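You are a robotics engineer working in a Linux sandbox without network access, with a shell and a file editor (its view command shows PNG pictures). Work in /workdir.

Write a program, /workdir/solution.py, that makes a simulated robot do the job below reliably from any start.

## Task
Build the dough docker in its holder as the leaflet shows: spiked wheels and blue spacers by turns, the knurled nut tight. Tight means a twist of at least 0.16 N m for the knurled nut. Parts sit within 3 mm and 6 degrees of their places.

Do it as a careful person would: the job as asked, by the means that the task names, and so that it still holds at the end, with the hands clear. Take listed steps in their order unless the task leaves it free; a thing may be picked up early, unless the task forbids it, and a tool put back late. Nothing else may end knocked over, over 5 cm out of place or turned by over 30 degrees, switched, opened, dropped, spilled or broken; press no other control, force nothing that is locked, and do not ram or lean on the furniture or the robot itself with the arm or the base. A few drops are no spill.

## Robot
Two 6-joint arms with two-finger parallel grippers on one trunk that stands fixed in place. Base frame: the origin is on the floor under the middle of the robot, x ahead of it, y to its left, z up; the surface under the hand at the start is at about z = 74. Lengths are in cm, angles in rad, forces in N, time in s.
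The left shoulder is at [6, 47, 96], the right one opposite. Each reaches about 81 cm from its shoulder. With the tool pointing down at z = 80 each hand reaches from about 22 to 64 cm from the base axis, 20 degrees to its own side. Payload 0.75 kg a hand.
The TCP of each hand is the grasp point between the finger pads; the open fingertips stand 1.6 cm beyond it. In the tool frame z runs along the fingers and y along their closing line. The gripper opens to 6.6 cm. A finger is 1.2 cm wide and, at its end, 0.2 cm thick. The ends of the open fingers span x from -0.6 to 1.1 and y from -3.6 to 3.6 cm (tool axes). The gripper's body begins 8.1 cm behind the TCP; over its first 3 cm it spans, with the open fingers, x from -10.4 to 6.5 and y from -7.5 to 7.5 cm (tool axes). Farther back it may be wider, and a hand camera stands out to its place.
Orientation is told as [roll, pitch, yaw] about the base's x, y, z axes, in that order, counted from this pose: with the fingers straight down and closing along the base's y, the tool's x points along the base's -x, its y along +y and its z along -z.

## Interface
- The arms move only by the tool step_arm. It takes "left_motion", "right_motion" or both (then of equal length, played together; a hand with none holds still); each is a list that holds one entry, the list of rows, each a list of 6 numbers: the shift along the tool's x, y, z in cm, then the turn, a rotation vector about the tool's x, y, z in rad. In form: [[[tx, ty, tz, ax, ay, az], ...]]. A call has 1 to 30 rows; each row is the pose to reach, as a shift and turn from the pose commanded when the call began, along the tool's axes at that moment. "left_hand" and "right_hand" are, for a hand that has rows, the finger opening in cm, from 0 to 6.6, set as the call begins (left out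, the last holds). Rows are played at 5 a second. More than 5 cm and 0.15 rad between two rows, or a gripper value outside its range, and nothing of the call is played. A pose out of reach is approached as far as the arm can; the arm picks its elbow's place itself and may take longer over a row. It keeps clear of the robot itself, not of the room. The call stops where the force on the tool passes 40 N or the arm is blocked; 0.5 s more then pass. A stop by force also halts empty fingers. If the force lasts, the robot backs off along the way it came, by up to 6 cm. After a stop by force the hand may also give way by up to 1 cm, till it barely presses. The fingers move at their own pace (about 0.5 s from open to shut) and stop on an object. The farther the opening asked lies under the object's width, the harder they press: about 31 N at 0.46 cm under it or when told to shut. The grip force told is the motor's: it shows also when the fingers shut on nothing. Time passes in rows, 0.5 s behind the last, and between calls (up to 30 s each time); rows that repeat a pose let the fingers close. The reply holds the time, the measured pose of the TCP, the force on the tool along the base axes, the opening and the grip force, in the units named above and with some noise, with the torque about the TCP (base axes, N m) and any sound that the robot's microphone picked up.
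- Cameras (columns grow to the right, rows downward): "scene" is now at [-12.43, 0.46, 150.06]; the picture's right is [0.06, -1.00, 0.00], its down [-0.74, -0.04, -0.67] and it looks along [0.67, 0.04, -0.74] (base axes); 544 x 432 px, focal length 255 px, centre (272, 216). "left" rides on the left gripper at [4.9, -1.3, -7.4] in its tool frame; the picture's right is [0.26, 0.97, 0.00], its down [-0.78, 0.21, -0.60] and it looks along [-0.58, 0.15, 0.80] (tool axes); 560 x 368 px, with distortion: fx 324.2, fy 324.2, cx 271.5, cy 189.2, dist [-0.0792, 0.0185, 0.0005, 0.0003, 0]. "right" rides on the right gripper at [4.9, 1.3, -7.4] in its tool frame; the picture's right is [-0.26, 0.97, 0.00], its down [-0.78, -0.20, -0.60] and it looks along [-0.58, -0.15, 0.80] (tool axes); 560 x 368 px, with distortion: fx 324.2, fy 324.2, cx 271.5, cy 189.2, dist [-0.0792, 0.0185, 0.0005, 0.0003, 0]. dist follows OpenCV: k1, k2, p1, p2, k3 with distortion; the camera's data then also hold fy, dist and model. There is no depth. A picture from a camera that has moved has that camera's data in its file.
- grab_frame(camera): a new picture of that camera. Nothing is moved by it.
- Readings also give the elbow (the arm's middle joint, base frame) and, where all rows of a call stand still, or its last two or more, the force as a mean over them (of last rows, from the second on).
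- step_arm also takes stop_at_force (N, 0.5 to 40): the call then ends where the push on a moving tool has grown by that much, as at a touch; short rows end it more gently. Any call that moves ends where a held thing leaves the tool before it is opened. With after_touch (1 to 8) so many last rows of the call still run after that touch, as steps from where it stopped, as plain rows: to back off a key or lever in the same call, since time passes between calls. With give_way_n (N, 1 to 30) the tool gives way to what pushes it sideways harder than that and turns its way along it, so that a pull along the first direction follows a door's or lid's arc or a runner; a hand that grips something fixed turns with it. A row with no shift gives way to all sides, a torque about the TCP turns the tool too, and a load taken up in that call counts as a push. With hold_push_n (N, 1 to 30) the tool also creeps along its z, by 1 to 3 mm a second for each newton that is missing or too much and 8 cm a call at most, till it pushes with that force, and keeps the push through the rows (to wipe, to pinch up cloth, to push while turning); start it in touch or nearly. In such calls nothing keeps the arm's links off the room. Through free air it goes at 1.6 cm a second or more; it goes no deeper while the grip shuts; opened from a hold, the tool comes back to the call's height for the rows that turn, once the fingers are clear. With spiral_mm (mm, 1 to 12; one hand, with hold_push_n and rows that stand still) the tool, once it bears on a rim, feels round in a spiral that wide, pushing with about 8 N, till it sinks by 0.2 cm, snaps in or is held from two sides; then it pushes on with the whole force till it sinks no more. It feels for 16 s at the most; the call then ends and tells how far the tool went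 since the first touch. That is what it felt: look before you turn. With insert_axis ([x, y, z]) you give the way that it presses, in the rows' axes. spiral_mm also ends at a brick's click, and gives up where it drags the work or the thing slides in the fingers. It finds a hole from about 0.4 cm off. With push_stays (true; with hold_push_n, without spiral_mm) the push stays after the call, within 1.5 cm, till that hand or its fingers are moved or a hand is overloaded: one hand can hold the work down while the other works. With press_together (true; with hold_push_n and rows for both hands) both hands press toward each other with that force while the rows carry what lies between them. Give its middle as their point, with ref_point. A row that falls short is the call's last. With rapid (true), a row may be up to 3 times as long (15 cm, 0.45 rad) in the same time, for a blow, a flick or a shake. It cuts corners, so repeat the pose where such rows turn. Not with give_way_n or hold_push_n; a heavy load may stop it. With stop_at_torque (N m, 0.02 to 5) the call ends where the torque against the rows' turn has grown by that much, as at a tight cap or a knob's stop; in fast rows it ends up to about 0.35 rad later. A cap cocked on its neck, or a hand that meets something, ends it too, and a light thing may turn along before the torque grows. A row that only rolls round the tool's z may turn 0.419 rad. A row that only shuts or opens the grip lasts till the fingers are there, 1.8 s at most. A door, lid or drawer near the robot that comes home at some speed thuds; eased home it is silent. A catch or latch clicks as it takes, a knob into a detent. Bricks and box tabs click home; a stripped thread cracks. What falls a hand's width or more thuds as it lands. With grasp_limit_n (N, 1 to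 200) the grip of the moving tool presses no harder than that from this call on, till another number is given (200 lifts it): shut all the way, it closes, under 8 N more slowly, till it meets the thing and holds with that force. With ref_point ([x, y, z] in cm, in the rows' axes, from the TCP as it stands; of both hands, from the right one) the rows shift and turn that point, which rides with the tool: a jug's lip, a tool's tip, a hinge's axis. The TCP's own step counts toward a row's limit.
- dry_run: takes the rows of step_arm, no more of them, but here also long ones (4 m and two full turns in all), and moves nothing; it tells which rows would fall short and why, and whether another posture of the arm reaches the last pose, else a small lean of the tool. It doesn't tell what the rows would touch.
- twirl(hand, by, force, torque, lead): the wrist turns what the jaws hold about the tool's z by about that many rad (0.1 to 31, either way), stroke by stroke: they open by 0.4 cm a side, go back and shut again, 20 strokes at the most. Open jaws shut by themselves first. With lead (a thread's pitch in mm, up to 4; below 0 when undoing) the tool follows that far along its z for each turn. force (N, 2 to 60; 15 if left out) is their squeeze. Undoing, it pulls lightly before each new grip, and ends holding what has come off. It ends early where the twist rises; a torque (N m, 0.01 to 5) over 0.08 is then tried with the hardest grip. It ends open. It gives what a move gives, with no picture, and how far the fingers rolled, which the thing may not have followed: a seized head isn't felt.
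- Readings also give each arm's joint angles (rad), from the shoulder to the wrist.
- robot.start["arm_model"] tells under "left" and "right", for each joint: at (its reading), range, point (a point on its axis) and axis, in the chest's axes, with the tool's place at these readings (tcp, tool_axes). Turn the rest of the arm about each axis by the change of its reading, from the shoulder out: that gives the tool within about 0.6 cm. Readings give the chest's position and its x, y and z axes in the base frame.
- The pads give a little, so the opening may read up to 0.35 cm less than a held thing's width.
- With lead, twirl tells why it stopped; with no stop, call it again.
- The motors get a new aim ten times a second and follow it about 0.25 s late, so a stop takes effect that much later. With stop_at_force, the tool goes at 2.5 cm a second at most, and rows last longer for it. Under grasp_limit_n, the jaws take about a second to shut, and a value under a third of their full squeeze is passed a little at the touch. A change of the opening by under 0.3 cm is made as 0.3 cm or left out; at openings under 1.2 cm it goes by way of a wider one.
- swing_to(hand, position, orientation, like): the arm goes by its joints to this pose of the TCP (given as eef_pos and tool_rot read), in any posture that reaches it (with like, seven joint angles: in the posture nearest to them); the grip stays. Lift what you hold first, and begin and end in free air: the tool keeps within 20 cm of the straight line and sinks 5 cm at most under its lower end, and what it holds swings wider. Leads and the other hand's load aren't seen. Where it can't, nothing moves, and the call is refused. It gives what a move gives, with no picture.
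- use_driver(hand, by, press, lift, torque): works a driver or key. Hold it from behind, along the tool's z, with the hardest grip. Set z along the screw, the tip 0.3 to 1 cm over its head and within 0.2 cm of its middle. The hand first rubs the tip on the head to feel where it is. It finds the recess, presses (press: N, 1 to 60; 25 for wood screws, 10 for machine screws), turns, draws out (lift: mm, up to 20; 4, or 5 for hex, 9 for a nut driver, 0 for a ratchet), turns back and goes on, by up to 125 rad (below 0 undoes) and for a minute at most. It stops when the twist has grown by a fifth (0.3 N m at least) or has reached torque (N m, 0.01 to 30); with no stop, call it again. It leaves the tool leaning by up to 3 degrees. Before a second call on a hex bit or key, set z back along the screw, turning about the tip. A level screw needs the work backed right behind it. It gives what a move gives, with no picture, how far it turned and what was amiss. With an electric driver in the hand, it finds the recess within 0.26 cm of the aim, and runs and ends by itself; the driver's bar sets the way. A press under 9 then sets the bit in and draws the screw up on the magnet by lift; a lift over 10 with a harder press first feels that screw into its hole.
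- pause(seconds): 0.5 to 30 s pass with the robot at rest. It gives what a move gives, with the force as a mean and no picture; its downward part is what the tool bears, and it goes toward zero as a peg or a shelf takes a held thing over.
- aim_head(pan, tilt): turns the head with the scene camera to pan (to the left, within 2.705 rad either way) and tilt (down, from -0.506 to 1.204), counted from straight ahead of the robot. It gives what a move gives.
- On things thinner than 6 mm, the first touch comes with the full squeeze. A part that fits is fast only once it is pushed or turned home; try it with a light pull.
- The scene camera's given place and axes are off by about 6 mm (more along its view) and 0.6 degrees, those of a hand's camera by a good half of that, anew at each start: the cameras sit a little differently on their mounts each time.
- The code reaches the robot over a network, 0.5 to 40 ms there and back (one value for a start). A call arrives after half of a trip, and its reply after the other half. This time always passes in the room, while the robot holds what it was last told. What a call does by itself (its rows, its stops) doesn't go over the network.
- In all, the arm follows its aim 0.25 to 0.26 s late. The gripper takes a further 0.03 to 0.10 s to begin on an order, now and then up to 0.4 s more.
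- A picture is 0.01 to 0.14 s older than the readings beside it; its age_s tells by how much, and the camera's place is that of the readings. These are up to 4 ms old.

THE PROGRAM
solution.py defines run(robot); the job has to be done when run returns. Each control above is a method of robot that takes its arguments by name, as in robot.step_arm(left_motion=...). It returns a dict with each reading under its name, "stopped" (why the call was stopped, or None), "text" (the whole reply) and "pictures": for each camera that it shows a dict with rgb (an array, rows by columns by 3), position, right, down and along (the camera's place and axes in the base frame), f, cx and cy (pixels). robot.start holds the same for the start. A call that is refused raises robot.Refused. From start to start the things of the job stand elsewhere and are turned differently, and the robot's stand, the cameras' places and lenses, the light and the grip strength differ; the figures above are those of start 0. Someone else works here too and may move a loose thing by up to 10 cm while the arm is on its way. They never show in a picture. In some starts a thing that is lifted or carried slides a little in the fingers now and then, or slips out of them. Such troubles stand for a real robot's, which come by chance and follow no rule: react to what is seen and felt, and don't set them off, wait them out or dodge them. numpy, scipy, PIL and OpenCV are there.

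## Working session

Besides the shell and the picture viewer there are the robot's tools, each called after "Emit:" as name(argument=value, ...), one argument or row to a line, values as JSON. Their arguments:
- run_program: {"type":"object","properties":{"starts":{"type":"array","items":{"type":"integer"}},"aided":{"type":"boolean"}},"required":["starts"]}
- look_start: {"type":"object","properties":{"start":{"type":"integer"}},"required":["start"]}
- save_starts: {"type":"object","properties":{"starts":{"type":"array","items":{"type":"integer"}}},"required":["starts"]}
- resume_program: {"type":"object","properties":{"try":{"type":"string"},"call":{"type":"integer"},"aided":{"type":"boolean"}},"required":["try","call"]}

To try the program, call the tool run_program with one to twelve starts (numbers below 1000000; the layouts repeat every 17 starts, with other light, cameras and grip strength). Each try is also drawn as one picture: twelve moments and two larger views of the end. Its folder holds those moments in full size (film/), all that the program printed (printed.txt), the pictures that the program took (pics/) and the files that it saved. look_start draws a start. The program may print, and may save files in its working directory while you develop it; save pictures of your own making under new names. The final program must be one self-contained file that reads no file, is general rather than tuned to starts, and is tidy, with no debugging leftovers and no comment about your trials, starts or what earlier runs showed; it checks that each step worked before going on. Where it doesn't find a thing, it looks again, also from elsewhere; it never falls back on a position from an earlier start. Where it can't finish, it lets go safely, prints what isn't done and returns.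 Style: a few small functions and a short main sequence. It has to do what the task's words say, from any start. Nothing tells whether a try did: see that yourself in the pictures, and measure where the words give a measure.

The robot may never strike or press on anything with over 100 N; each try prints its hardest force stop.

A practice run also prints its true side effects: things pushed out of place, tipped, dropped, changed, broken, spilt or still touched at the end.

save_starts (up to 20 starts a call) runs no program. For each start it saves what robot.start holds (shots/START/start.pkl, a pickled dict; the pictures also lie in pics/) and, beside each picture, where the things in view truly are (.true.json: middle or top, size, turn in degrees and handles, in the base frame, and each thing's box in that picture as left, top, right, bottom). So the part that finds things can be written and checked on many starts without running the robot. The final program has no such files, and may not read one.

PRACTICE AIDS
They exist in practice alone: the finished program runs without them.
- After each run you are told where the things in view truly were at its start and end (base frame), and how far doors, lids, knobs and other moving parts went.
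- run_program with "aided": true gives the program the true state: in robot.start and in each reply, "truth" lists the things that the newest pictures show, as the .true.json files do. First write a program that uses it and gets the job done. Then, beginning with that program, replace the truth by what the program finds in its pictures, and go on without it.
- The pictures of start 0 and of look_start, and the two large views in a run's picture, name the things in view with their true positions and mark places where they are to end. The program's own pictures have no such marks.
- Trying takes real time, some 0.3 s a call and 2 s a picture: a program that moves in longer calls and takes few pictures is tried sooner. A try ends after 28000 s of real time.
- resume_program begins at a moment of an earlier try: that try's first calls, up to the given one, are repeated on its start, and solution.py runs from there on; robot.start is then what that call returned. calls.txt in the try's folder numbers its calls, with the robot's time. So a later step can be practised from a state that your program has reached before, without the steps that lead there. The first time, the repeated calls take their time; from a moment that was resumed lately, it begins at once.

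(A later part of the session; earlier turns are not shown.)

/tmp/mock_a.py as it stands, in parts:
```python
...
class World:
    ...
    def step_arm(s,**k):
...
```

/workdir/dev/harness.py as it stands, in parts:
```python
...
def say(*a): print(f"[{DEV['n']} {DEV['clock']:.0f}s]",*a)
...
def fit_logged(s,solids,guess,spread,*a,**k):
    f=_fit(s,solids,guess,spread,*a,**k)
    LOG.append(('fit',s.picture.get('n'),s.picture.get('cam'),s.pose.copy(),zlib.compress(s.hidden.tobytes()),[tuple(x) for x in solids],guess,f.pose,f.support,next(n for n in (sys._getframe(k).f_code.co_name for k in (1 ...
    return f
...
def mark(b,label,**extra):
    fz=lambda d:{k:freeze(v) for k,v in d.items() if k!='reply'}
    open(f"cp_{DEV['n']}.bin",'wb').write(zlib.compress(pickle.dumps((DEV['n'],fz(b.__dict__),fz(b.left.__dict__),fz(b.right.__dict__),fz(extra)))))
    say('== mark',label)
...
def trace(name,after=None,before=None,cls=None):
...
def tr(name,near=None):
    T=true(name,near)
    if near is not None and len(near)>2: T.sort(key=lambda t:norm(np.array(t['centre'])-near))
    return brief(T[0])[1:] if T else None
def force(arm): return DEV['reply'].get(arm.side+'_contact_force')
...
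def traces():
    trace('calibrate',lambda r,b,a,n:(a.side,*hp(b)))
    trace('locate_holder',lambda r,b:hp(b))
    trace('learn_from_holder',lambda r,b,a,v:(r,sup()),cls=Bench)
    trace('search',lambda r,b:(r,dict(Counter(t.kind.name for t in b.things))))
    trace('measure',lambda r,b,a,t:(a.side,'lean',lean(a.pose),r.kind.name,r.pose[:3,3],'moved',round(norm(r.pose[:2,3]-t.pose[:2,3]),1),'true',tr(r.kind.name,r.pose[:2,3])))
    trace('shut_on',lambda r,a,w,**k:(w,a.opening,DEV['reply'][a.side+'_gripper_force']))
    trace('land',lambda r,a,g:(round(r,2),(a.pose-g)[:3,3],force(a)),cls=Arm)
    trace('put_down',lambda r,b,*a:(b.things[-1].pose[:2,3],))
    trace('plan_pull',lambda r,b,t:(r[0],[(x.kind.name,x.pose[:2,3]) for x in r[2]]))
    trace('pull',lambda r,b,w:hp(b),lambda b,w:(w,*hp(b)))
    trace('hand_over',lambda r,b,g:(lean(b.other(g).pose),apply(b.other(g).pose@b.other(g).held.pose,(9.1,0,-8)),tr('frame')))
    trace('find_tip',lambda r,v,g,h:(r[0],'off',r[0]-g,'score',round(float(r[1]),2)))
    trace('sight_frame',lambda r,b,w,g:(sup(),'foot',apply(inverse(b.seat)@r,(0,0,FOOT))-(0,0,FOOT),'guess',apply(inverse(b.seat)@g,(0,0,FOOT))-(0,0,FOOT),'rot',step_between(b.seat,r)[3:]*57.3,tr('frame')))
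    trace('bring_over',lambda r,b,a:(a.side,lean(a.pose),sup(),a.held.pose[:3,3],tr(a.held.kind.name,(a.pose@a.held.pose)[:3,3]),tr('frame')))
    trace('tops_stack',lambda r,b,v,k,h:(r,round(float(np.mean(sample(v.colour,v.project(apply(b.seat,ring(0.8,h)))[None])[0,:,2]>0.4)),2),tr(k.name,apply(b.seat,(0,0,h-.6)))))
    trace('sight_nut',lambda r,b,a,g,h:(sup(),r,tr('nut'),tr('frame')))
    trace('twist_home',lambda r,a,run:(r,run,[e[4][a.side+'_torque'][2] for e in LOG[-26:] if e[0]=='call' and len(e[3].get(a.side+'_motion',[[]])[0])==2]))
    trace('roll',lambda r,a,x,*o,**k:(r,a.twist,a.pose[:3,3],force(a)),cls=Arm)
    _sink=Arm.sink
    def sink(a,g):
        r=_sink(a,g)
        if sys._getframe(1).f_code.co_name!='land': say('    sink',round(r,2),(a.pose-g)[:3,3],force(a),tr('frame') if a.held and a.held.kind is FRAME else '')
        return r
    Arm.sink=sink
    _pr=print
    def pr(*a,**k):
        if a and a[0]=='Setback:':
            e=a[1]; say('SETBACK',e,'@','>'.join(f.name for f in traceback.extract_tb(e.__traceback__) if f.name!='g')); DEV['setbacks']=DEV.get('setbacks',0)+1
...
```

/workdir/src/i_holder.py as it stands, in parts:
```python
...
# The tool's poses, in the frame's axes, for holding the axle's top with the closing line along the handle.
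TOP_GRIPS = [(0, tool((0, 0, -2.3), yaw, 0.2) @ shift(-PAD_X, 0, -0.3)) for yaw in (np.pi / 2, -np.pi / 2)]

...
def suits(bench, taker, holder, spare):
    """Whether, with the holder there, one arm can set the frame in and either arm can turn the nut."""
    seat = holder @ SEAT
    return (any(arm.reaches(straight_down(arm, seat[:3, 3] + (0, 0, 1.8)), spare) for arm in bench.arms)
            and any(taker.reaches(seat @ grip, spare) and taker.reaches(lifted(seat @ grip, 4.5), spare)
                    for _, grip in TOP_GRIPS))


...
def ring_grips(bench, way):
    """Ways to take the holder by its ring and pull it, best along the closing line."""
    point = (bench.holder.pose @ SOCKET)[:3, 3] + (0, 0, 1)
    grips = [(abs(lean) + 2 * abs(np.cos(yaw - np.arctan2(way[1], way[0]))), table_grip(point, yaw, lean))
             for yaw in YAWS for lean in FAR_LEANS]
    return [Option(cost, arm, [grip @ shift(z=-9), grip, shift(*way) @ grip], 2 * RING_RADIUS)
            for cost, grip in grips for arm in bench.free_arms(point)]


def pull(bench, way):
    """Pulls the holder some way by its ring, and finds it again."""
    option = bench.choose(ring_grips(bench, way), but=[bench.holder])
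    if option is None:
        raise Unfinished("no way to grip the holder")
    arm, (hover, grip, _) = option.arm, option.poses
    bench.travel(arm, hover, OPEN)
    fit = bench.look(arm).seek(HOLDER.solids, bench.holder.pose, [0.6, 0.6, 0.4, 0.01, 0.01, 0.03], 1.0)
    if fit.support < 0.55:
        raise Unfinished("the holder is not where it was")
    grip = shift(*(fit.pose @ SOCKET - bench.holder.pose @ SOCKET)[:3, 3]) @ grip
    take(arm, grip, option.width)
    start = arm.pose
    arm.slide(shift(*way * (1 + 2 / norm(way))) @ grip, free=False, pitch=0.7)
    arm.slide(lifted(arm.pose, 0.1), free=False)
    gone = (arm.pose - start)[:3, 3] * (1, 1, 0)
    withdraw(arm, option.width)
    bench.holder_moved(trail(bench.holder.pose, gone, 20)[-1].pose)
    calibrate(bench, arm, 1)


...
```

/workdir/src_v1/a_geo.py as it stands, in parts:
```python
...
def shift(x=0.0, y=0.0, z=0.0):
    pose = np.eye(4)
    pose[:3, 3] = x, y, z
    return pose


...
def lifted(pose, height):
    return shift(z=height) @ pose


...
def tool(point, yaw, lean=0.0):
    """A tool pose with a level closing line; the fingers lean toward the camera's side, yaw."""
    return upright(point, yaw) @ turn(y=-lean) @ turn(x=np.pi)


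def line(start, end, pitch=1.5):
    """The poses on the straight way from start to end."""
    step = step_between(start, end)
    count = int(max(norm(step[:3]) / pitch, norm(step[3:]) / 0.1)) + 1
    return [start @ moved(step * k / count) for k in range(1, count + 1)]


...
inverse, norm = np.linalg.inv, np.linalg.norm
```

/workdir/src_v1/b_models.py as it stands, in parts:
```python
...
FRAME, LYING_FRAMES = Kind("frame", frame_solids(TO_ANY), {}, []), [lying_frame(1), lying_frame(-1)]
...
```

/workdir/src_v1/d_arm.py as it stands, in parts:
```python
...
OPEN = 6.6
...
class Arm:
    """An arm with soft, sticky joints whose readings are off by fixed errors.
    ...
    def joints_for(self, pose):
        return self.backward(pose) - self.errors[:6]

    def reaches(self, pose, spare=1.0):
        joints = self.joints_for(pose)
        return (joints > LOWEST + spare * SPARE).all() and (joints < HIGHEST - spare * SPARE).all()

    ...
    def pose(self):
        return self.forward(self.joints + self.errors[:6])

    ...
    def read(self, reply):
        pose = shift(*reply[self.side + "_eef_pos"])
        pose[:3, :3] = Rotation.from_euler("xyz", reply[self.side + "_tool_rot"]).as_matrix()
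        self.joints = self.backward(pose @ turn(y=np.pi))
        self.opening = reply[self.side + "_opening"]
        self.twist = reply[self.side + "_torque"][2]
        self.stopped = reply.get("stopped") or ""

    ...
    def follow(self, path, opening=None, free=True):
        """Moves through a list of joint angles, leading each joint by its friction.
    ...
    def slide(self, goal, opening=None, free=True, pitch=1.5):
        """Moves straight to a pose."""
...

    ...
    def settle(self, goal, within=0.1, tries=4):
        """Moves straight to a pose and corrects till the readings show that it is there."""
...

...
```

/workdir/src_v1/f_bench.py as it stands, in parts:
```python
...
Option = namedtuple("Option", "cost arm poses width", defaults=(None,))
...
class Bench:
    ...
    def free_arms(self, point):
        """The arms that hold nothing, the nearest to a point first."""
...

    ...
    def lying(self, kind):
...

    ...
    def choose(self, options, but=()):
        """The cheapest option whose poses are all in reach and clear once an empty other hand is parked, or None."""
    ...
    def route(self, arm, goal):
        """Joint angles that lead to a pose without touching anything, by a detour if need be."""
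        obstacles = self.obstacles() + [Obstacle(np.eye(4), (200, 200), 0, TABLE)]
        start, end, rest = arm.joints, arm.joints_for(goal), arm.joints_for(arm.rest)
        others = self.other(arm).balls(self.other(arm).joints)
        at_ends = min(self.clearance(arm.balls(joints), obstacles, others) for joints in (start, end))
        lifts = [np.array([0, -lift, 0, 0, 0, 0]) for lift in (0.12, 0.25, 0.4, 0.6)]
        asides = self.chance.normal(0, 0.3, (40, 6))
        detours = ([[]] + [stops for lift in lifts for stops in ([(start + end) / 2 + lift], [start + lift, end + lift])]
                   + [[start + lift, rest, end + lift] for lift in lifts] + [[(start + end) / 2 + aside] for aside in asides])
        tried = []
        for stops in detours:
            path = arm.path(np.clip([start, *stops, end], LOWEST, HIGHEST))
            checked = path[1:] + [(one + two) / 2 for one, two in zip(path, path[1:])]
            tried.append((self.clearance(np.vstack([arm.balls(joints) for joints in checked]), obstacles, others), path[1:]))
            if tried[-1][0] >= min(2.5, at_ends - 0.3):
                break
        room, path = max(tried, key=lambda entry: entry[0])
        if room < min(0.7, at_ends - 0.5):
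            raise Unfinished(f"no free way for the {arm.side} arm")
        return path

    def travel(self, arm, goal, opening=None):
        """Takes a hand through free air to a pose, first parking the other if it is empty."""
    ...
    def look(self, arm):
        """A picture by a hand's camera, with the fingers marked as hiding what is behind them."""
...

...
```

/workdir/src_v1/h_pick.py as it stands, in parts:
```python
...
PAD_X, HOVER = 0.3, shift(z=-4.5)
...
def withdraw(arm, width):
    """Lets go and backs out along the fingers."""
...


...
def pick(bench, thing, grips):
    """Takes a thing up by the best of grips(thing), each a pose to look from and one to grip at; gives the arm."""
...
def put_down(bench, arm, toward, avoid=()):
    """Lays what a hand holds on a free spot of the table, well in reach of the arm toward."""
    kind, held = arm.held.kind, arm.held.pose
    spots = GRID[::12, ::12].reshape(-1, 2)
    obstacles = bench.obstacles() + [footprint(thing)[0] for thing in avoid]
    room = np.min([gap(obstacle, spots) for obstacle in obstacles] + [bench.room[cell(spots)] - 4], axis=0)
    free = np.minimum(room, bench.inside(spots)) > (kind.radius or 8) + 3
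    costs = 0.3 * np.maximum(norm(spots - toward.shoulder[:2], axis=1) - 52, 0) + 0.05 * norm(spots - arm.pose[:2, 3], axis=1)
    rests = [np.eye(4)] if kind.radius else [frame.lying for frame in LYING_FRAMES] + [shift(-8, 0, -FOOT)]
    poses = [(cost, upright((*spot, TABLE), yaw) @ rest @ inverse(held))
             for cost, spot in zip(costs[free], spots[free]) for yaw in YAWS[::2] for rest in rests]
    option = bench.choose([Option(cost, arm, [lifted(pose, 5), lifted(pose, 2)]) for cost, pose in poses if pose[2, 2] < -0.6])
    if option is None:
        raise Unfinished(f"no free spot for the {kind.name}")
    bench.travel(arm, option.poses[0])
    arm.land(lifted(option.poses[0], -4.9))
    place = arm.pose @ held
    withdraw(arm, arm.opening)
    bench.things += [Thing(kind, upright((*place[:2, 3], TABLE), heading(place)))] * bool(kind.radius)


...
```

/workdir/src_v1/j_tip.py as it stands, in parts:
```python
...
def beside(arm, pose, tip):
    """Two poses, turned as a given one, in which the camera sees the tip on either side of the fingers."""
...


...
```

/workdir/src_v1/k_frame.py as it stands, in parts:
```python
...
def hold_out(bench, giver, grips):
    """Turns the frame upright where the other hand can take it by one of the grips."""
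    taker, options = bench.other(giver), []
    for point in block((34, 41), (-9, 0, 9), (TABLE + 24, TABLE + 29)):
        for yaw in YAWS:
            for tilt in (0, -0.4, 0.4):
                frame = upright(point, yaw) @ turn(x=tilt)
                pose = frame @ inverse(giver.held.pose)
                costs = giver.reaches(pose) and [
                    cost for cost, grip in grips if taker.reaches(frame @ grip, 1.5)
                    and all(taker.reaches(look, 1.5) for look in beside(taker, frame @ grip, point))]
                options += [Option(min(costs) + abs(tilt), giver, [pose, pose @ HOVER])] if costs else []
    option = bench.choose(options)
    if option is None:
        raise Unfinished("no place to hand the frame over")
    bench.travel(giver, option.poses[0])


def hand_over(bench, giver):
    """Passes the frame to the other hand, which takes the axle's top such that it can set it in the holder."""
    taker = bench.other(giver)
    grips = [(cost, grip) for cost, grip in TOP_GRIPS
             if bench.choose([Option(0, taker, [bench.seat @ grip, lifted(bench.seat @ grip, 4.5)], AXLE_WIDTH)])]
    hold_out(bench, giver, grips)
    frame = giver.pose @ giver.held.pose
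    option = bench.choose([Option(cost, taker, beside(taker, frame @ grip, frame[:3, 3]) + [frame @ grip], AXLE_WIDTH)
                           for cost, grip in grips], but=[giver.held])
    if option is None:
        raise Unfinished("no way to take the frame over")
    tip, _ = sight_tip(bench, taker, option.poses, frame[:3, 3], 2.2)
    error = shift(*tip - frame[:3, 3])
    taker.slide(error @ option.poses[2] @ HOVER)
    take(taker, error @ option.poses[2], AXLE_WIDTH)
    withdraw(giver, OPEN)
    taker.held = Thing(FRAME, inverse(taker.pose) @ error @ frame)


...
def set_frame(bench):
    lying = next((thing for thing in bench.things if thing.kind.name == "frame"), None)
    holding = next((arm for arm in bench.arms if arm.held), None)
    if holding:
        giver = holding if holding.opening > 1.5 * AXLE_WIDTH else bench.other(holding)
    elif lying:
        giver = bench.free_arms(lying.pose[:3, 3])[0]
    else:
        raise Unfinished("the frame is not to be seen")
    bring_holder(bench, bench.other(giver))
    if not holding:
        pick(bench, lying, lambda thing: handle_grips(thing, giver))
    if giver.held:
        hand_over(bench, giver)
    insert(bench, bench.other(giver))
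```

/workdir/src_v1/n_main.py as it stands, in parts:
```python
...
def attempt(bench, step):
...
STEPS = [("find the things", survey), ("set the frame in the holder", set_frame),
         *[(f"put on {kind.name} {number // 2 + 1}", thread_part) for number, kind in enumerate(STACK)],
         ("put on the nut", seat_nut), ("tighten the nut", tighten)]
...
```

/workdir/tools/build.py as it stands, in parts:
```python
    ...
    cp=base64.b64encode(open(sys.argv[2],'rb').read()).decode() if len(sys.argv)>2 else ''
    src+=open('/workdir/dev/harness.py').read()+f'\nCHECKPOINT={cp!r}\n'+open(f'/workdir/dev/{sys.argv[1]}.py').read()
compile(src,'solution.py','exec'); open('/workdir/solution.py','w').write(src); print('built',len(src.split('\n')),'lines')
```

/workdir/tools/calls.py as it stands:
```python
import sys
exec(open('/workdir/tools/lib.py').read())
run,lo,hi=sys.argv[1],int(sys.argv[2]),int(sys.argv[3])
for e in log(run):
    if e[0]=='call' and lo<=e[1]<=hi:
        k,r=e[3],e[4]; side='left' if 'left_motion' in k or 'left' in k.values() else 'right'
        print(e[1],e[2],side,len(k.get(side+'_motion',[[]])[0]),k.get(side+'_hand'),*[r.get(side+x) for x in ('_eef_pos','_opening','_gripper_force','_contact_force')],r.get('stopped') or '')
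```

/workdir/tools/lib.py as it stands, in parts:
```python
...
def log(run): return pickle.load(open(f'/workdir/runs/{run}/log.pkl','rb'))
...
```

```bash
cd /workdir && python3 tools/calls.py 030_start10 47 83 | cut -c1-200; python3 tools/calls.py 030_start6 66 98 | cut -c1-200; python3 - <<'E'
exec(open('/workdir/tools/lib.py').read())
for e in log('030_start10'):
    if e[0]=='call' and e[1] in (52,64,65,79): print(e[1],e[4]['text'][:900]); print(np.round(e[3]['right_motion'][0],2))
E
```

```text
47 step_arm right 6 5.4 [45.38, -16.71, 79.82] 5.39 0.1 [0.6, 0.3, 0.9] 
48 step_arm right 3 5.4 [45.04, -17.05, 78.25] 5.39 0.1 [-0.8, -0.6, 1.4] 
49 step_arm right 4 None [45.11, -17.11, 76.82] 5.37 0.1 [-4.1, -2.7, 4.9] 
50 step_arm right 2 None [45.21, -17.04, 76.8] 5.37 0.2 [-1.6, -2.8, 8.4] 
51 step_arm right 4 0.0 [45.17, -16.96, 76.8] 3.59 29.7 [-1.2, -0.1, 10.7] 
52 step_arm right 15 None [40.38, -14.5, 76.85] 3.48 30.1 [10.9, -6.3, 1.1] 
53 step_arm right 2 None [40.35, -14.5, 76.87] 3.48 30.8 [2.5, 2.2, -9.6] 
54 step_arm right 4 5.4 [40.34, -14.68, 76.89] 5.37 0.1 [0.2, 0.2, -1.1] 
55 step_arm right 4 None [40.27, -14.83, 80.97] 5.37 0.0 [0.7, 0.1, -2.1] 
56 step_arm right 6 6.6 [42.84, -8.14, 97.76] 6.58 0.1 [-0.5, 0.1, -0.8] 
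57 grab_frame right 0 None None None None None 
58 step_arm right 19 6.6 [41.46, -14.3, 86.1] 6.58 0.1 [0.2, 0.6, 1.1] 
59 grab_frame right 0 None None None None None 
60 step_arm right 6 5.4 [40.8, -14.32, 79.59] 5.37 0.0 [1.6, -0.6, 1.2] 
61 step_arm right 2 5.4 [40.71, -14.34, 78.31] 5.37 0.0 [0.4, 0.2, 2.1] 
62 step_arm right 4 None [40.7, -14.38, 76.78] 5.37 0.0 [0.2, 0.0, 3.3] 
63 step_arm right 4 0.0 [40.75, -14.42, 76.79] 3.59 30.2 [0.3, -0.6, 8.3] 
64 step_arm right 15 None [40.69, -13.76, 76.9] 3.63 30.1 [-0.1, 1.5, 3.5] stopped in row 13 (right hand): the force on the tool passed its limit at 40 N (the readings are from after the stop); the co
65 step_arm right 2 None [40.67, -13.77, 76.9] 3.63 30.2 [4.0, 5.0, -7.4] 
66 step_arm right 4 5.4 [40.72, -13.74, 77.35] 5.41 0.0 [3.2, 3.4, -2.0] 
67 step_arm right 5 None [40.55, -13.72, 81.84] 5.41 0.0 [-0.1, 0.3, -2.6] 
68 step_arm right 16 6.6 [45.45, -15.76, 96.61] 6.6 0.2 [1.4, -0.3, -1.1] 
69 grab_frame right 0 None None None None None 
70 step_arm right 7 6.6 [43.09, -7.86, 98.07] 6.6 0.1 [-0.4, -0.8, -1.5] 
71 grab_frame right 0 None None None None None 
72 step_arm right 6 6.6 [41.07, -14.34, 85.9] 6.6 0.0 [0.6, 0.2, 0.8] 
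73 grab_frame right 0 None None None None None 
74 step_arm right 6 5.4 [40.38, -14.38, 79.54] 5.39 0.1 [1.3, 0.7, 0.0] 
75 step_arm right 2 5.4 [40.3, -14.4, 78.11] 5.39 0.1 [1.2, 0.9, 0.1] 
76 step_arm right 4 None [40.26, -14.55, 76.8] 5.37 0.1 [-2.0, -0.1, 9.3] 
77 step_arm right 2 None [40.36, -14.44, 76.78] 5.35 0.1 [-4.2, -3.7, 12.7] 
78 step_arm right 4 0.0 [40.25, -14.34, 76.79] 3.52 30.0 [-6.6, -5.1, 14.7] 
79 step_arm right 15 None [35.3, -11.15, 76.84] 3.59 29.6 [11.3, -1.8, 2.8] 
80 step_arm right 2 None [35.3, -11.16, 76.83] 3.59 30.5 [1.8, 6.0, -2.7] 
81 step_arm right 4 5.4 [35.41, -11.24, 76.87] 5.39 0.1 [-0.4, 0.8, -0.5] 
82 step_arm right 5 None [35.26, -11.62, 80.85] 5.39 0.1 [0.7, 0.3, -1.8] 
83 step_arm right 6 6.6 [39.91, -6.51, 97.48] 6.58 0.1 [1.0, 1.4, 0.0] 
66 step_arm left 6 5.4 [60.26, 3.93, 79.43] 5.37 0.0 [-5.3, 3.0, 1.0] 
67 step_arm left 2 5.4 [60.39, 3.0, 78.61] 5.37 0.0 [-5.1, 3.5, 1.5] 
68 step_arm left 4 None [61.05, 2.12, 77.57] 5.38 0.2 [-4.5, 4.7, 3.1] 
69 step_arm left 4 0.0 [60.98, 1.94, 77.57] 3.52 33.5 [-5.3, 5.7, 8.4] 
70 step_arm left 14 None [53.28, 4.6, 77.43] 3.49 31.7 [9.1, -4.5, -0.1] 
71 step_arm left 2 None [53.2, 4.61, 77.46] 3.49 32.0 [4.8, -3.6, -1.1] 
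72 step_arm left 4 5.4 [53.38, 4.64, 77.59] 5.38 0.1 [3.8, -1.8, -2.3] 
73 step_arm left 4 None [51.6, 7.31, 80.55] 5.38 0.0 [3.0, -3.0, -2.0] 
74 step_arm left 23 6.6 [47.35, -0.26, 97.72] 6.58 0.0 [0.3, 0.1, -1.8] 
75 grab_frame left 0 None None None None None 
76 step_arm left 19 6.6 [53.73, 8.26, 85.33] 6.58 0.1 [-3.0, 1.6, 0.8] 
77 grab_frame left 0 None None None None None 
78 step_arm left 6 5.4 [53.77, 5.04, 79.6] 5.38 0.0 [-4.8, 2.6, 1.1] 
79 step_arm left 2 5.4 [53.75, 4.35, 78.7] 5.38 0.2 [-3.2, 3.3, 2.5] 
80 step_arm left 4 None [53.98, 3.43, 77.52] 5.4 0.2 [-4.1, 4.4, 3.6] 
81 step_arm left 2 None [53.97, 3.42, 77.52] 5.38 0.1 [-3.6, 3.6, 1.7] 
82 step_arm left 4 0.0 [53.68, 3.28, 77.54] 3.48 32.8 [-1.8, 4.3, 6.3] 
83 step_arm left 13 None [46.92, 6.21, 77.53] 3.58 32.8 [12.6, -9.7, -4.9] 
84 step_arm left 2 None [46.89, 6.22, 77.54] 3.58 33.1 [4.6, -1.7, -6.0] 
85 step_arm left 4 5.4 [46.89, 6.16, 77.6] 5.38 0.0 [1.4, -1.4, -2.1] 
86 step_arm left 5 None [46.63, 8.64, 81.17] 5.38 0.0 [3.9, -2.5, -2.1] 
87 step_arm left 20 6.6 [42.2, 2.13, 97.08] 6.58 0.1 [1.0, 0.0, -1.7] 
88 grab_frame left 0 None None None None None 
89 step_arm left 19 6.6 [46.65, 7.45, 86.35] 6.58 0.0 [-3.9, 1.7, 0.2] 
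90 grab_frame left 0 None None None None None 
91 step_arm left 6 5.4 [46.74, 6.27, 80.03] 5.38 0.1 [-3.0, 4.0, 1.5] 
92 step_arm left 2 5.4 [46.61, 5.55, 78.88] 5.38 0.1 [-3.5, 3.0, 1.8] 
93 step_arm left 4 None [46.71, 5.13, 77.38] 5.38 0.0 [-2.5, 2.1, 0.8] 
94 step_arm left 4 0.0 [46.62, 5.07, 77.37] 3.58 33.3 [-6.3, 5.7, 2.3] 
95 step_arm left 13 None [40.57, 5.84, 77.43] 3.49 30.3 [12.7, -8.9, -9.6] 
96 step_arm left 2 None [40.55, 5.87, 77.43] 3.48 30.1 [2.5, -3.7, -9.1] 
97 step_arm left 4 5.4 [40.53, 5.9, 77.44] 5.38 0.1 [-0.4, 0.2, -2.5] 
98 step_arm left 5 None [40.26, 7.01, 81.72] 5.38 0.1 [2.9, -4.0, -2.6] 
52 clock: 109.9
left_eef_pos: [34.41, 42.99, 101.17]
left_tool_rot: [0.045, -0.028, -0.422]
left_contact_force: [0.8, -0.6, -0.1]
left_torque: [0.0, -0.05, 0.02]
left_opening: 6.6
left_gripper_force: 0.1
left_joint angles: [0.166, -0.248, 0.0, 2.0, -0.038, 1.351, -0.248]
left_elbow: [4.41, 47.29, 126.5]
right_eef_pos: [40.38, -14.5, 76.85]
right_tool_rot: [0.042, -0.03, -1.913]
right_contact_force: [10.9, -6.3, 1.1]
right_torque: [0.04, 0.4, -0.24]
right_opening: 3.48
right_gripper_force: 30.1
right_joint angles: [0.778, 0.696, 0.0, 1.536, -0.065, 0.92, 2.73]
right_elbow: [22.9, -30.31, 115.21]
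right joints allow a turn about the tool's z of: [0.349, -5.76]
chest position: [0.02, -0.02, 96.0]
chest axes: [[1.0, 0.0, -0.0002], [0.0, 1.0, 0.0002], [0.0002, -0.0002, 1.0]]
head pan, tilt: [-0.051, 1.033]
[[ 0.59 -0.52 -1.23 -0.01  0.02 -0.  ]
 [ 0.79 -1.15 -1.23 -0.01  0.02 -0.  ]
 [ 0.98 -1.78 -1.23 -0.01  0.02 -0.  ]
 [ 1.18 -2.41 -1.23 -0.01  0.02 -0.  ]
 [ 1.38 -3.04 -1.23 -0.01  0.02 -0.  ]
 [ 1.57 -3.67 -1.23 -0.01  0.02 -0.  ]
 [ 1.77 -4.3  -1.24 -0.01  0.02 -0.  ]
 [ 1.96 -4.93 -1.24 -0.01  0.02 -0.  ]
 [ 2.16 -5.57 -1.24 -0.01  0.02 -0.  ]
 [ 2.35 -6.2  -1.24 -0.01  0.02 -0.  ]
 [ 2.55 -6.83 -1.25 -0.01  0.02 -0.  ]
 [ 2.75 -7.46 -1.25 -0.01  0.02 -0.  ]
 [ 2.94 -8.09 -1.25 -0.01  0.02 -0.  ]
 [ 3.14 -8.72 -1.25 -0.01  0.02 -0.  ]
 [ 3.14 -8.72 -1.25 -0.01  0.02 -0.  ]]
64 clock: 134.7
left_eef_pos: [34.4, 43.01, 101.19]
left_tool_rot: [0.045, -0.028, -0.422]
left_contact_force: [0.4, 0.4, -0.3]
left_torque: [0.0, 0.04, 0.02]
left_opening: 6.6
left_gripper_force: 0.0
left_joint angles: [0.166, -0.248, 0.0, 2.0, -0.038, 1.351, -0.25]
left_elbow: [4.41, 47.29, 126.5]
right_eef_pos: [40.69, -13.76, 76.9]
right_tool_rot: [-0.08, 0.031, 0.405]
right_contact_force: [-0.1, 1.5, 3.5]
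right_torque: [0.15, 0.12, 0.11]
right_opening: 3.63
right_gripper_force: 30.1
right_joint angles: [0.789, 0.742, 0.0, 1.442, -0.073, 1.018, 0.422]
right_elbow: [23.4, -29.52, 114.1]
right joints allow a turn about the tool's z of: [2.618, -3.491]
chest position: [-0.0, 0.0, 96.0]
chest axes: [[1.0, 0.0001, 0.0001], [-0.0001, 1.0, 0.0], [-0.0001, 0.0, 1.0]]
head pan, tilt: [-0.051, 1.033]
stops so far: 1, the hardest at 40 N
stopped in row 13 (right hand): the force on the tool passed
[[-0.14  0.93 -0.29 -0.01 -0.    0.  ]
 [-0.09  1.59 -0.3  -0.01 -0.    0.  ]
 [-0.03  2.24 -0.31 -0.   -0.01  0.  ]
 [ 0.02  2.89 -0.32 -0.   -0.01  0.  ]
 [ 0.08  3.54 -0.33 -0.   -0.01  0.  ]
 [ 0.13  4.2  -0.34 -0.   -0.01  0.  ]
 [ 0.19  4.85 -0.35 -0.   -0.01  0.  ]
 [ 0.24  5.5  -0.36 -0.   -0.01  0.  ]
 [ 0.29  6.15 -0.37 -0.   -0.01  0.  ]
 [ 0.35  6.81 -0.38 -0.   -0.01  0.  ]
 [ 0.4   7.46 -0.39 -0.   -0.01  0.  ]
 [ 0.46  8.11 -0.4  -0.   -0.01  0.  ]
 [ 0.51  8.77 -0.41 -0.   -0.01  0.  ]
 [ 0.56  9.42 -0.42 -0.   -0.01  0.  ]
 [ 0.56  9.42 -0.42 -0.   -0.01  0.  ]]
65 clock: 135.6
left_eef_pos: [34.41, 43.0, 101.19]
left_tool_rot: [0.045, -0.028, -0.422]
left_contact_force: [0.5, 0.2, -0.4]
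left_torque: [-0.03, 0.01, 0.02]
left_opening: 6.6
left_gripper_force: 0.0
left_joint angles: [0.166, -0.248, 0.0, 2.0, -0.038, 1.351, -0.25]
left_elbow: [4.41, 47.29, 126.5]
right_eef_pos: [40.67, -13.77, 76.9]
right_tool_rot: [-0.075, 0.028, 0.409]
right_contact_force: [4.0, 5.0, -7.4]
right_torque: [0.03, -0.05, -0.2]
right_opening: 3.63
right_gripper_force: 30.2
right_joint angles: [0.789, 0.74, 0.0, 1.447, -0.07, 1.011, 0.417]
right_elbow: [23.39, -29.5, 114.2]
right joints allow a turn about the tool's z of: [2.618, -3.316]
chest position: [0.02, 0.0, 96.0]
chest axes: [[1.0, 0.0, -0.0001], [0.0, 1.0, 0.0], [0.0001, 0.0, 1.0]]
head pan, tilt: [-0.051, 1.033]
stops so far: 1, the hardest at 40 N
[[-0.1   0.01 -1.01 -0.01 -0.02 -0.01]
 [-0.1   0.01 -1.01 -0.01 -0.02 -0.01]]
79 clock: 162.9
left_eef_pos: [34.41, 43.01, 101.2]
left_tool_rot: [0.045, -0.028, -0.422]
left_contact_force: [-0.3, -0.3, 0.3]
left_torque: [-0.01, 0.0, 0.02]
left_opening: 6.6
left_gripper_force: 0.1
left_joint angles: [0.164, -0.248, 0.0, 2.0, -0.038, 1.351, -0.25]
left_elbow: [4.41, 47.29, 126.5]
right_eef_pos: [35.3, -11.15, 76.84]
right_tool_rot: [0.042, -0.007, -1.913]
right_contact_force: [11.3, -1.8, 2.8]
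right_torque: [0.11, 0.06, -0.23]
right_opening: 3.59
right_gripper_force: 29.6
right_joint angles: [0.904, 0.661, 0.0, 1.606, -0.054, 0.869, 2.852]
right_elbow: [20.28, -28.8, 115.98]
right joints allow a turn about the tool's z of: [0.175, -5.934]
chest position: [0.02, 0.0, 96.0]
chest axes: [[1.0, 0.0, -0.0002], [0.0, 1.0, 0.0], [0.0002, 0.0, 1.0]]
head pan, tilt: [-0.051, 1.033]
stops so far: 1, the hardest at 40 N
[[ 0.36 -0.77 -1.14 -0.01  0.01 -0.  ]
 [ 0.54 -1.39 -1.14 -0.01  0.01 -0.  ]
 [ 0.72 -2.02 -1.13 -0.01  0.01 -0.  ]
 [ 0.9  -2.64 -1.13 -0.01  0.01 -0.  ]
 [ 1.07 -3.26 -1.13 -0.01  0.01 -0.  ]
 [ 1.25 -3.89 -1.12 -0.01  0.01 -0.  ]
 [ 1.43 -4.51 -1.12 -0.01  0.01 -0.  ]
 [ 1.61 -5.13 -1.11 -0.01  0.01 -0.  ]
 [ 1.79 -5.75 -1.11 -0.01  0.01 -0.  ]
 [ 1.96 -6.38 -1.11 -0.01  0.01 -0.  ]
 [ 2.14 -7.   -1.1  -0.01  0.01 -0.  ]
 [ 2.14 -7.69 -0.69 -0.01  0.   -0.  ]
 [ 2.32 -8.31 -0.68 -0.01  0.   -0.  ]
 [ 2.5  -8.93 -0.68 -0.01  0.   -0.  ]
 [ 2.5  -8.93 -0.68 -0.01  0.   -0.  ]]
```

```bash
cd /workdir && cat > solution.py <<'E'
import numpy as np
def run(robot):
    d=np.array([0.055,0.655,-0.01])
    rows=[[-0.14,0.93,-0.29,-0.01,0,0]]
    for k in range(14):
        r=robot.step_arm(right_motion=[rows]); rows=[list(d)+[0,0,0]]
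        print(k,r['right_eef_pos'],r['right_tool_rot'],r['right_contact_force'],r['right_torque'],r['right_opening'],r['stopped'])
        if k%3==0 or r['stopped']:
            t=robot.grab_frame(camera='scene'); print([(x['centre'],x['yaw'],x['tilt']) for x in t['truth'] if 'holder' in x['name']])
        if r['stopped']: break
    robot.grab_frame(camera='right'); robot.grab_frame(camera='left')
E
sed -n 60,66p runs/030_start10/calls.txt | cut -c1-200
```

```text
60 127.9 s step_arm
61 128.8 s step_arm
62 130.1 s step_arm
63 131.6 s step_arm
64 134.7 s step_arm
65 135.6 s step_arm
66 137.1 s step_arm
```

Emit:
resume_program(
  try="030_start10",
  call=63,
  aided=true,
)

```text
start 10: the program ran to its end; ended at 142 s after 21 calls; force stops 0; side effects: dk holder is still touched; picture: runs/031_start10/film.png
truly, at the start (base frame, cm): docker holder middle [47.6, -9.7, 79.4], turned 71.0 degrees; docker frame middle [40.6, -38.4, 75.3], turned -90.0 degrees; spiked wheel middle [25.3, 13.8, 74.7], turned -105.0 degrees; spiked wheel middle [34.6, 23.4, 74.7], turned -113.0 degrees; wheel spacer middle [34.1, -9.5, 74.5], turned -86.0 degrees; spiked wheel middle [39.6, 12.9, 74.7], turned -141.0 degrees; wheel spacer middle [35.7, -21.2, 74.5], turned -123.0 degrees; spiked wheel middle [45.0, 26.6, 74.7], turned 120.0 degrees; spiked wheel middle [53.1, 13.0, 74.7], turned -168.0 degrees; knurled nut middle [24.2, -30.7, 74.7], turned -90.0 degrees
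truly, at the end (base frame, cm): docker holder middle [44.0, -6.1, 79.4], turned 50.0 degrees; docker frame middle [40.6, -38.4, 75.3], turned -90.0 degrees; spiked wheel middle [25.3, 13.8, 74.7], turned -105.0 degrees; spiked wheel middle [34.6, 23.4, 74.7], turned -113.0 degrees; spiked wheel middle [39.6, 12.9, 74.7], turned -141.0 degrees; spiked wheel middle [45.0, 26.6, 74.7], turned 120.0 degrees; spiked wheel middle [53.1, 13.0, 74.7], turned -168.0 degrees; knurled nut middle [24.2, -30.7, 74.7], turned -90.0 degrees; leaflet middle [73.4, -11.8, 87.3], turned -77.0 degrees
0 [40.74, -14.41, 76.8] [-0.026, 0.003, 0.499] [-0.6, -4.1, 3.5] [-0.23, -0.01, 0.08] 3.59 None
[([44.6, -8.6, 79.4], 56.0, 0)]
1 [40.74, -14.4, 76.8] [-0.028, 0.004, 0.496] [-0.4, -5.6, 2.9] [0.04, -0.05, 0.33] 3.59 None
2 [40.76, -14.39, 76.8] [-0.033, 0.005, 0.487] [-0.9, -7.6, 3.3] [0.15, 0.07, 0.27] 3.59 None
3 [40.77, -14.38, 76.8] [-0.037, 0.011, 0.478] [-1.5, -11.3, 6.4] [0.42, 0.17, 0.4] 3.59 None
[([44.6, -8.6, 79.4], 56.0, 0)]
4 [40.77, -14.38, 76.81] [-0.042, 0.014, 0.471] [-1.9, -15.1, 7.7] [0.52, 0.25, 0.48] 3.59 None
5 [40.77, -14.38, 76.82] [-0.045, 0.017, 0.462] [-1.1, -17.1, 8.5] [0.58, 0.31, 0.57] 3.59 None
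6 [40.78, -14.37, 76.83] [-0.051, 0.021, 0.454] [-1.2, -19.6, 11.0] [0.61, 0.36, 0.52] 3.59 None
[([44.6, -8.6, 79.4], 56.0, 0)]
7 [40.79, -14.36, 76.85] [-0.057, 0.028, 0.442] [-3.7, -24.2, 14.3] [0.69, 0.42, 0.55] 3.61 None
8 [40.78, -14.29, 76.85] [-0.063, 0.031, 0.429] [-2.6, -26.1, 13.8] [0.72, 0.44, 0.45] 3.61 None
9 [40.72, -13.95, 76.87] [-0.066, 0.031, 0.415] [-3.4, -26.3, 14.9] [0.36, 0.18, 0.16] 3.63 None
[([44.6, -8.2, 79.4], 55.0, 0)]
10 [40.65, -13.62, 76.88] [-0.068, 0.03, 0.409] [-3.0, -28.0, 15.6] [0.25, 0.16, 0.12] 3.63 None
11 [40.53, -13.15, 76.87] [-0.07, 0.026, 0.403] [-2.3, -28.2, 15.8] [0.34, 0.15, 0.0] 3.63 None
12 [40.14, -12.17, 76.9] [-0.066, 0.019, 0.405] [2.8, -21.5, 12.2] [-0.09, 0.03, -0.06] 3.61 None
[([44.2, -6.6, 79.4], 52.0, 0)]
13 [39.8, -11.41, 76.86] [-0.063, 0.018, 0.412] [-0.5, -24.3, 12.5] [0.69, 0.16, 0.06] 3.61 None
```

```bash
cd /workdir && python3 - <<'E'
def sub(f,a,b):
    s=open('src/'+f).read(); assert s.count(a)==1,(f,a,s.count(a)); open('src/'+f,'w').write(s.replace(a,b))
sub('i_holder.py',"""TOP_GRIPS = [(0, tool((0, 0, -2.3), yaw, 0.2) @ shift(-PAD_X, 0, -0.3)) for yaw in (np.pi / 2, -np.pi / 2)]""",
"""# They lean such that the hand's camera sees the frame's foot.
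TOP_GRIPS = [tool((0, 0, -2.3), yaw, 0.2) @ shift(-PAD_X, 0, -0.3) for yaw in (np.pi / 2, -np.pi / 2)]""")
sub('i_holder.py',"for _, grip in TOP_GRIPS))","for grip in TOP_GRIPS))")
sub('i_holder.py',"[:3, 3] + (0, 0, 1)\n","[:3, 3] + (0, 0, 1.3)\n")
sub('i_holder.py',"""    start = arm.pose
    arm.slide(shift(*way * (1 + 2 / norm(way))) @ grip, free=False, pitch=0.7)
    arm.slide(lifted(arm.pose, 0.1), free=False)
    gone = (arm.pose - start)[:3, 3] * (1, 1, 0)
""","""    start, gone, lead = lifted(arm.pose, 2), 0 * way, 2 * way / norm(way)
    for _ in range(3):
        poses = line(shift(*gone) @ start, shift(*way + lead) @ start, 0.7)
        free = arm.follow([arm.joints_for(pose) for pose in poses], free=False)
        gone = (arm.pose - start)[:3, 3] * (1, 1, 0)
        if not free or norm(way - gone) < 1:
            break
        lead += (way - gone) / max(1, norm(way - gone) / 2)
    arm.slide(shift(*gone) @ lifted(start, -2), free=False)
""")
sub('i_holder.py','''"""Pulls the holder some way by its ring, and finds it again."""''','''"""Pulls the holder some way by its ring, taking some weight off it, and finds it again."""''')
sub('h_pick.py',"""+ 0.05 * norm(spots - arm.pose[:2, 3], axis=1)
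""","""+ 0.05 * norm(spots - arm.pose[:2, 3], axis=1)
    costs += 0.5 * np.maximum(29 - spots[:, 0], 0)
""")
sub('f_bench.py',"""                   + [[start + lift, rest, end + lift] for lift in lifts] + [[(start + end) / 2 + aside] for aside in asides])
""","""                   + [[back, end + lift] for lift in lifts] + [[start + lift, rest, end + lift] for lift in lifts]
                   + [[(start + end) / 2 + aside] for aside in asides])
""")
sub('f_bench.py',"""        asides = self""","""        back = arm.joints_for(arm.pose @ shift(z=-8))
        asides = self""")
sub('k_frame.py',"""                costs = giver.reaches(pose) and [
                    cost for cost, grip in grips if taker.reaches(frame @ grip, 1.5)
                    and all(taker.reaches(look, 1.5) for look in beside(taker, frame @ grip, point))]
                options += [Option(min(costs) + abs(tilt), giver, [pose, pose @ HOVER])] if costs else []
""","""                if giver.reaches(pose) and any(
                        all(taker.reaches(stop, 1.5) for stop in [frame @ grip] + beside(taker, frame @ grip, point))
                        for grip in grips):
                    options.append(Option(abs(tilt), giver, [pose, pose @ HOVER @ HOVER]))
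""")
sub('k_frame.py',"grips = [(cost, grip) for cost, grip in TOP_GRIPS\n","grips = [grip for grip in TOP_GRIPS\n")
sub('k_frame.py',"bench.choose([Option(cost, taker, beside(","bench.choose([Option(0, taker, beside(")
sub('k_frame.py',"for cost, grip in grips], but","for grip in grips], but")
sub('k_frame.py',"    withdraw(giver, OPEN)\n","    withdraw(giver, OPEN)\n    giver.slide(giver.pose @ HOVER)\n")
sub('k_frame.py',"""    lying = next((thing for thing in bench.things if thing.kind.name == "frame"), None)
""","")
sub('k_frame.py',"""    elif lying:
        giver = bench.free_arms(lying.pose[:3, 3])[0]""","""    elif bench.lying(FRAME):
        giver = bench.free_arms(bench.lying(FRAME)[0].pose[:3, 3])[0]""")
sub('k_frame.py',"pick(bench, lying, lambda","pick(bench, next(iter(bench.lying(FRAME)), None), lambda")
s=open('dev/harness.py').read()
s=s.replace("(1,2,3,4)) if n not in ('seek','<listcomp>'))","(1,2,3,4,5,6)) if n not in ('seek','<listcomp>','<genexpr>','best_of'))")
s=s.replace("    _sink=Arm.sink\n","""    def marked(name):
        f=globals()[name]
        def g(b,*a): r=f(b,*a); mark(b,name,step=1); return r
        globals()[name]=g
    marked('bring_holder'); marked('hand_over')
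    _sink=Arm.sink
""")
s=s.replace("    trace('land',","    trace('follow',lambda r,a,*x,**k:(r,a.pose[:3,3],force(a)),cls=Arm) if 0 else 0\n    trace('land',")
open('dev/harness.py','w').write(s)
E
cat > dev/f2.py <<'E'
def insert(bench,taker):
    at=lambda h:lifted(bench.seat,h)@inverse(taker.held.pose)
    bench.travel(taker,at(4.5)); taker.settle(at(4.5),.15,2); bench.look(taker); say(tr('frame'),tr('holder'),(taker.pose@taker.held.pose)[:3,3]); mark(bench,'hover',step=1)
    for d in ((-2.5,0),(0,2.5),(0,-2.5)):
        p=at(4.5); w=p[:3,:2]@d*(1,1,0); taker.slide(shift(*w)@p); bench.look(taker)
    taker.settle(at(3.2),.15,2); bench.look(taker); say(tr('frame'),tr('holder'))
def experiment(b):
    DEV['limit']=3
    for k in (0,1):
        attempt(b,STEPS[k][1]); mark(b,STEPS[k][0],step=k+1)
E
(OMP_NUM_THREADS=1 python3 tools/mock.py 1 14 > /tmp/m1.txt 2>&1 &  OMP_NUM_THREADS=1 python3 tools/mock.py 10 15 > /tmp/m2.txt 2>&1; wait); cat /tmp/m1.txt /tmp/m2.txt | grep -v built; python3 tools/build.py f2
```

```text
== 1/0 on 11 t 504 calls 284 pics 66 cpu 22 pulled 16 socket [ 40.2 -12. ]->[36.2  3. ] yaw 100->94 {'moved wheel': 1}
== 14/0 on 11 t 551 calls 307 pics 69 cpu 28 pulled 19 socket [ 45.3 -16.7]->[33.7 -2.1] yaw 105->76 {'moved wheel': 2}
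== 10/0 on 11 t 592 calls 323 pics 70 cpu 32 pulled 23 socket [ 45.2 -16.8]->[32.1  1.2] yaw 71->7 {'moved spacer': 1, 'moved wheel': 2}
== 15/0 on 11 t 565 calls 316 pics 69 cpu 36 pulled 17 socket [53.4 -4.6]->[40.4  6.4] yaw -150->-104 {'moved spacer': 2, 'moved wheel': 1, 'moved nut': 1}
built 1659 lines
```

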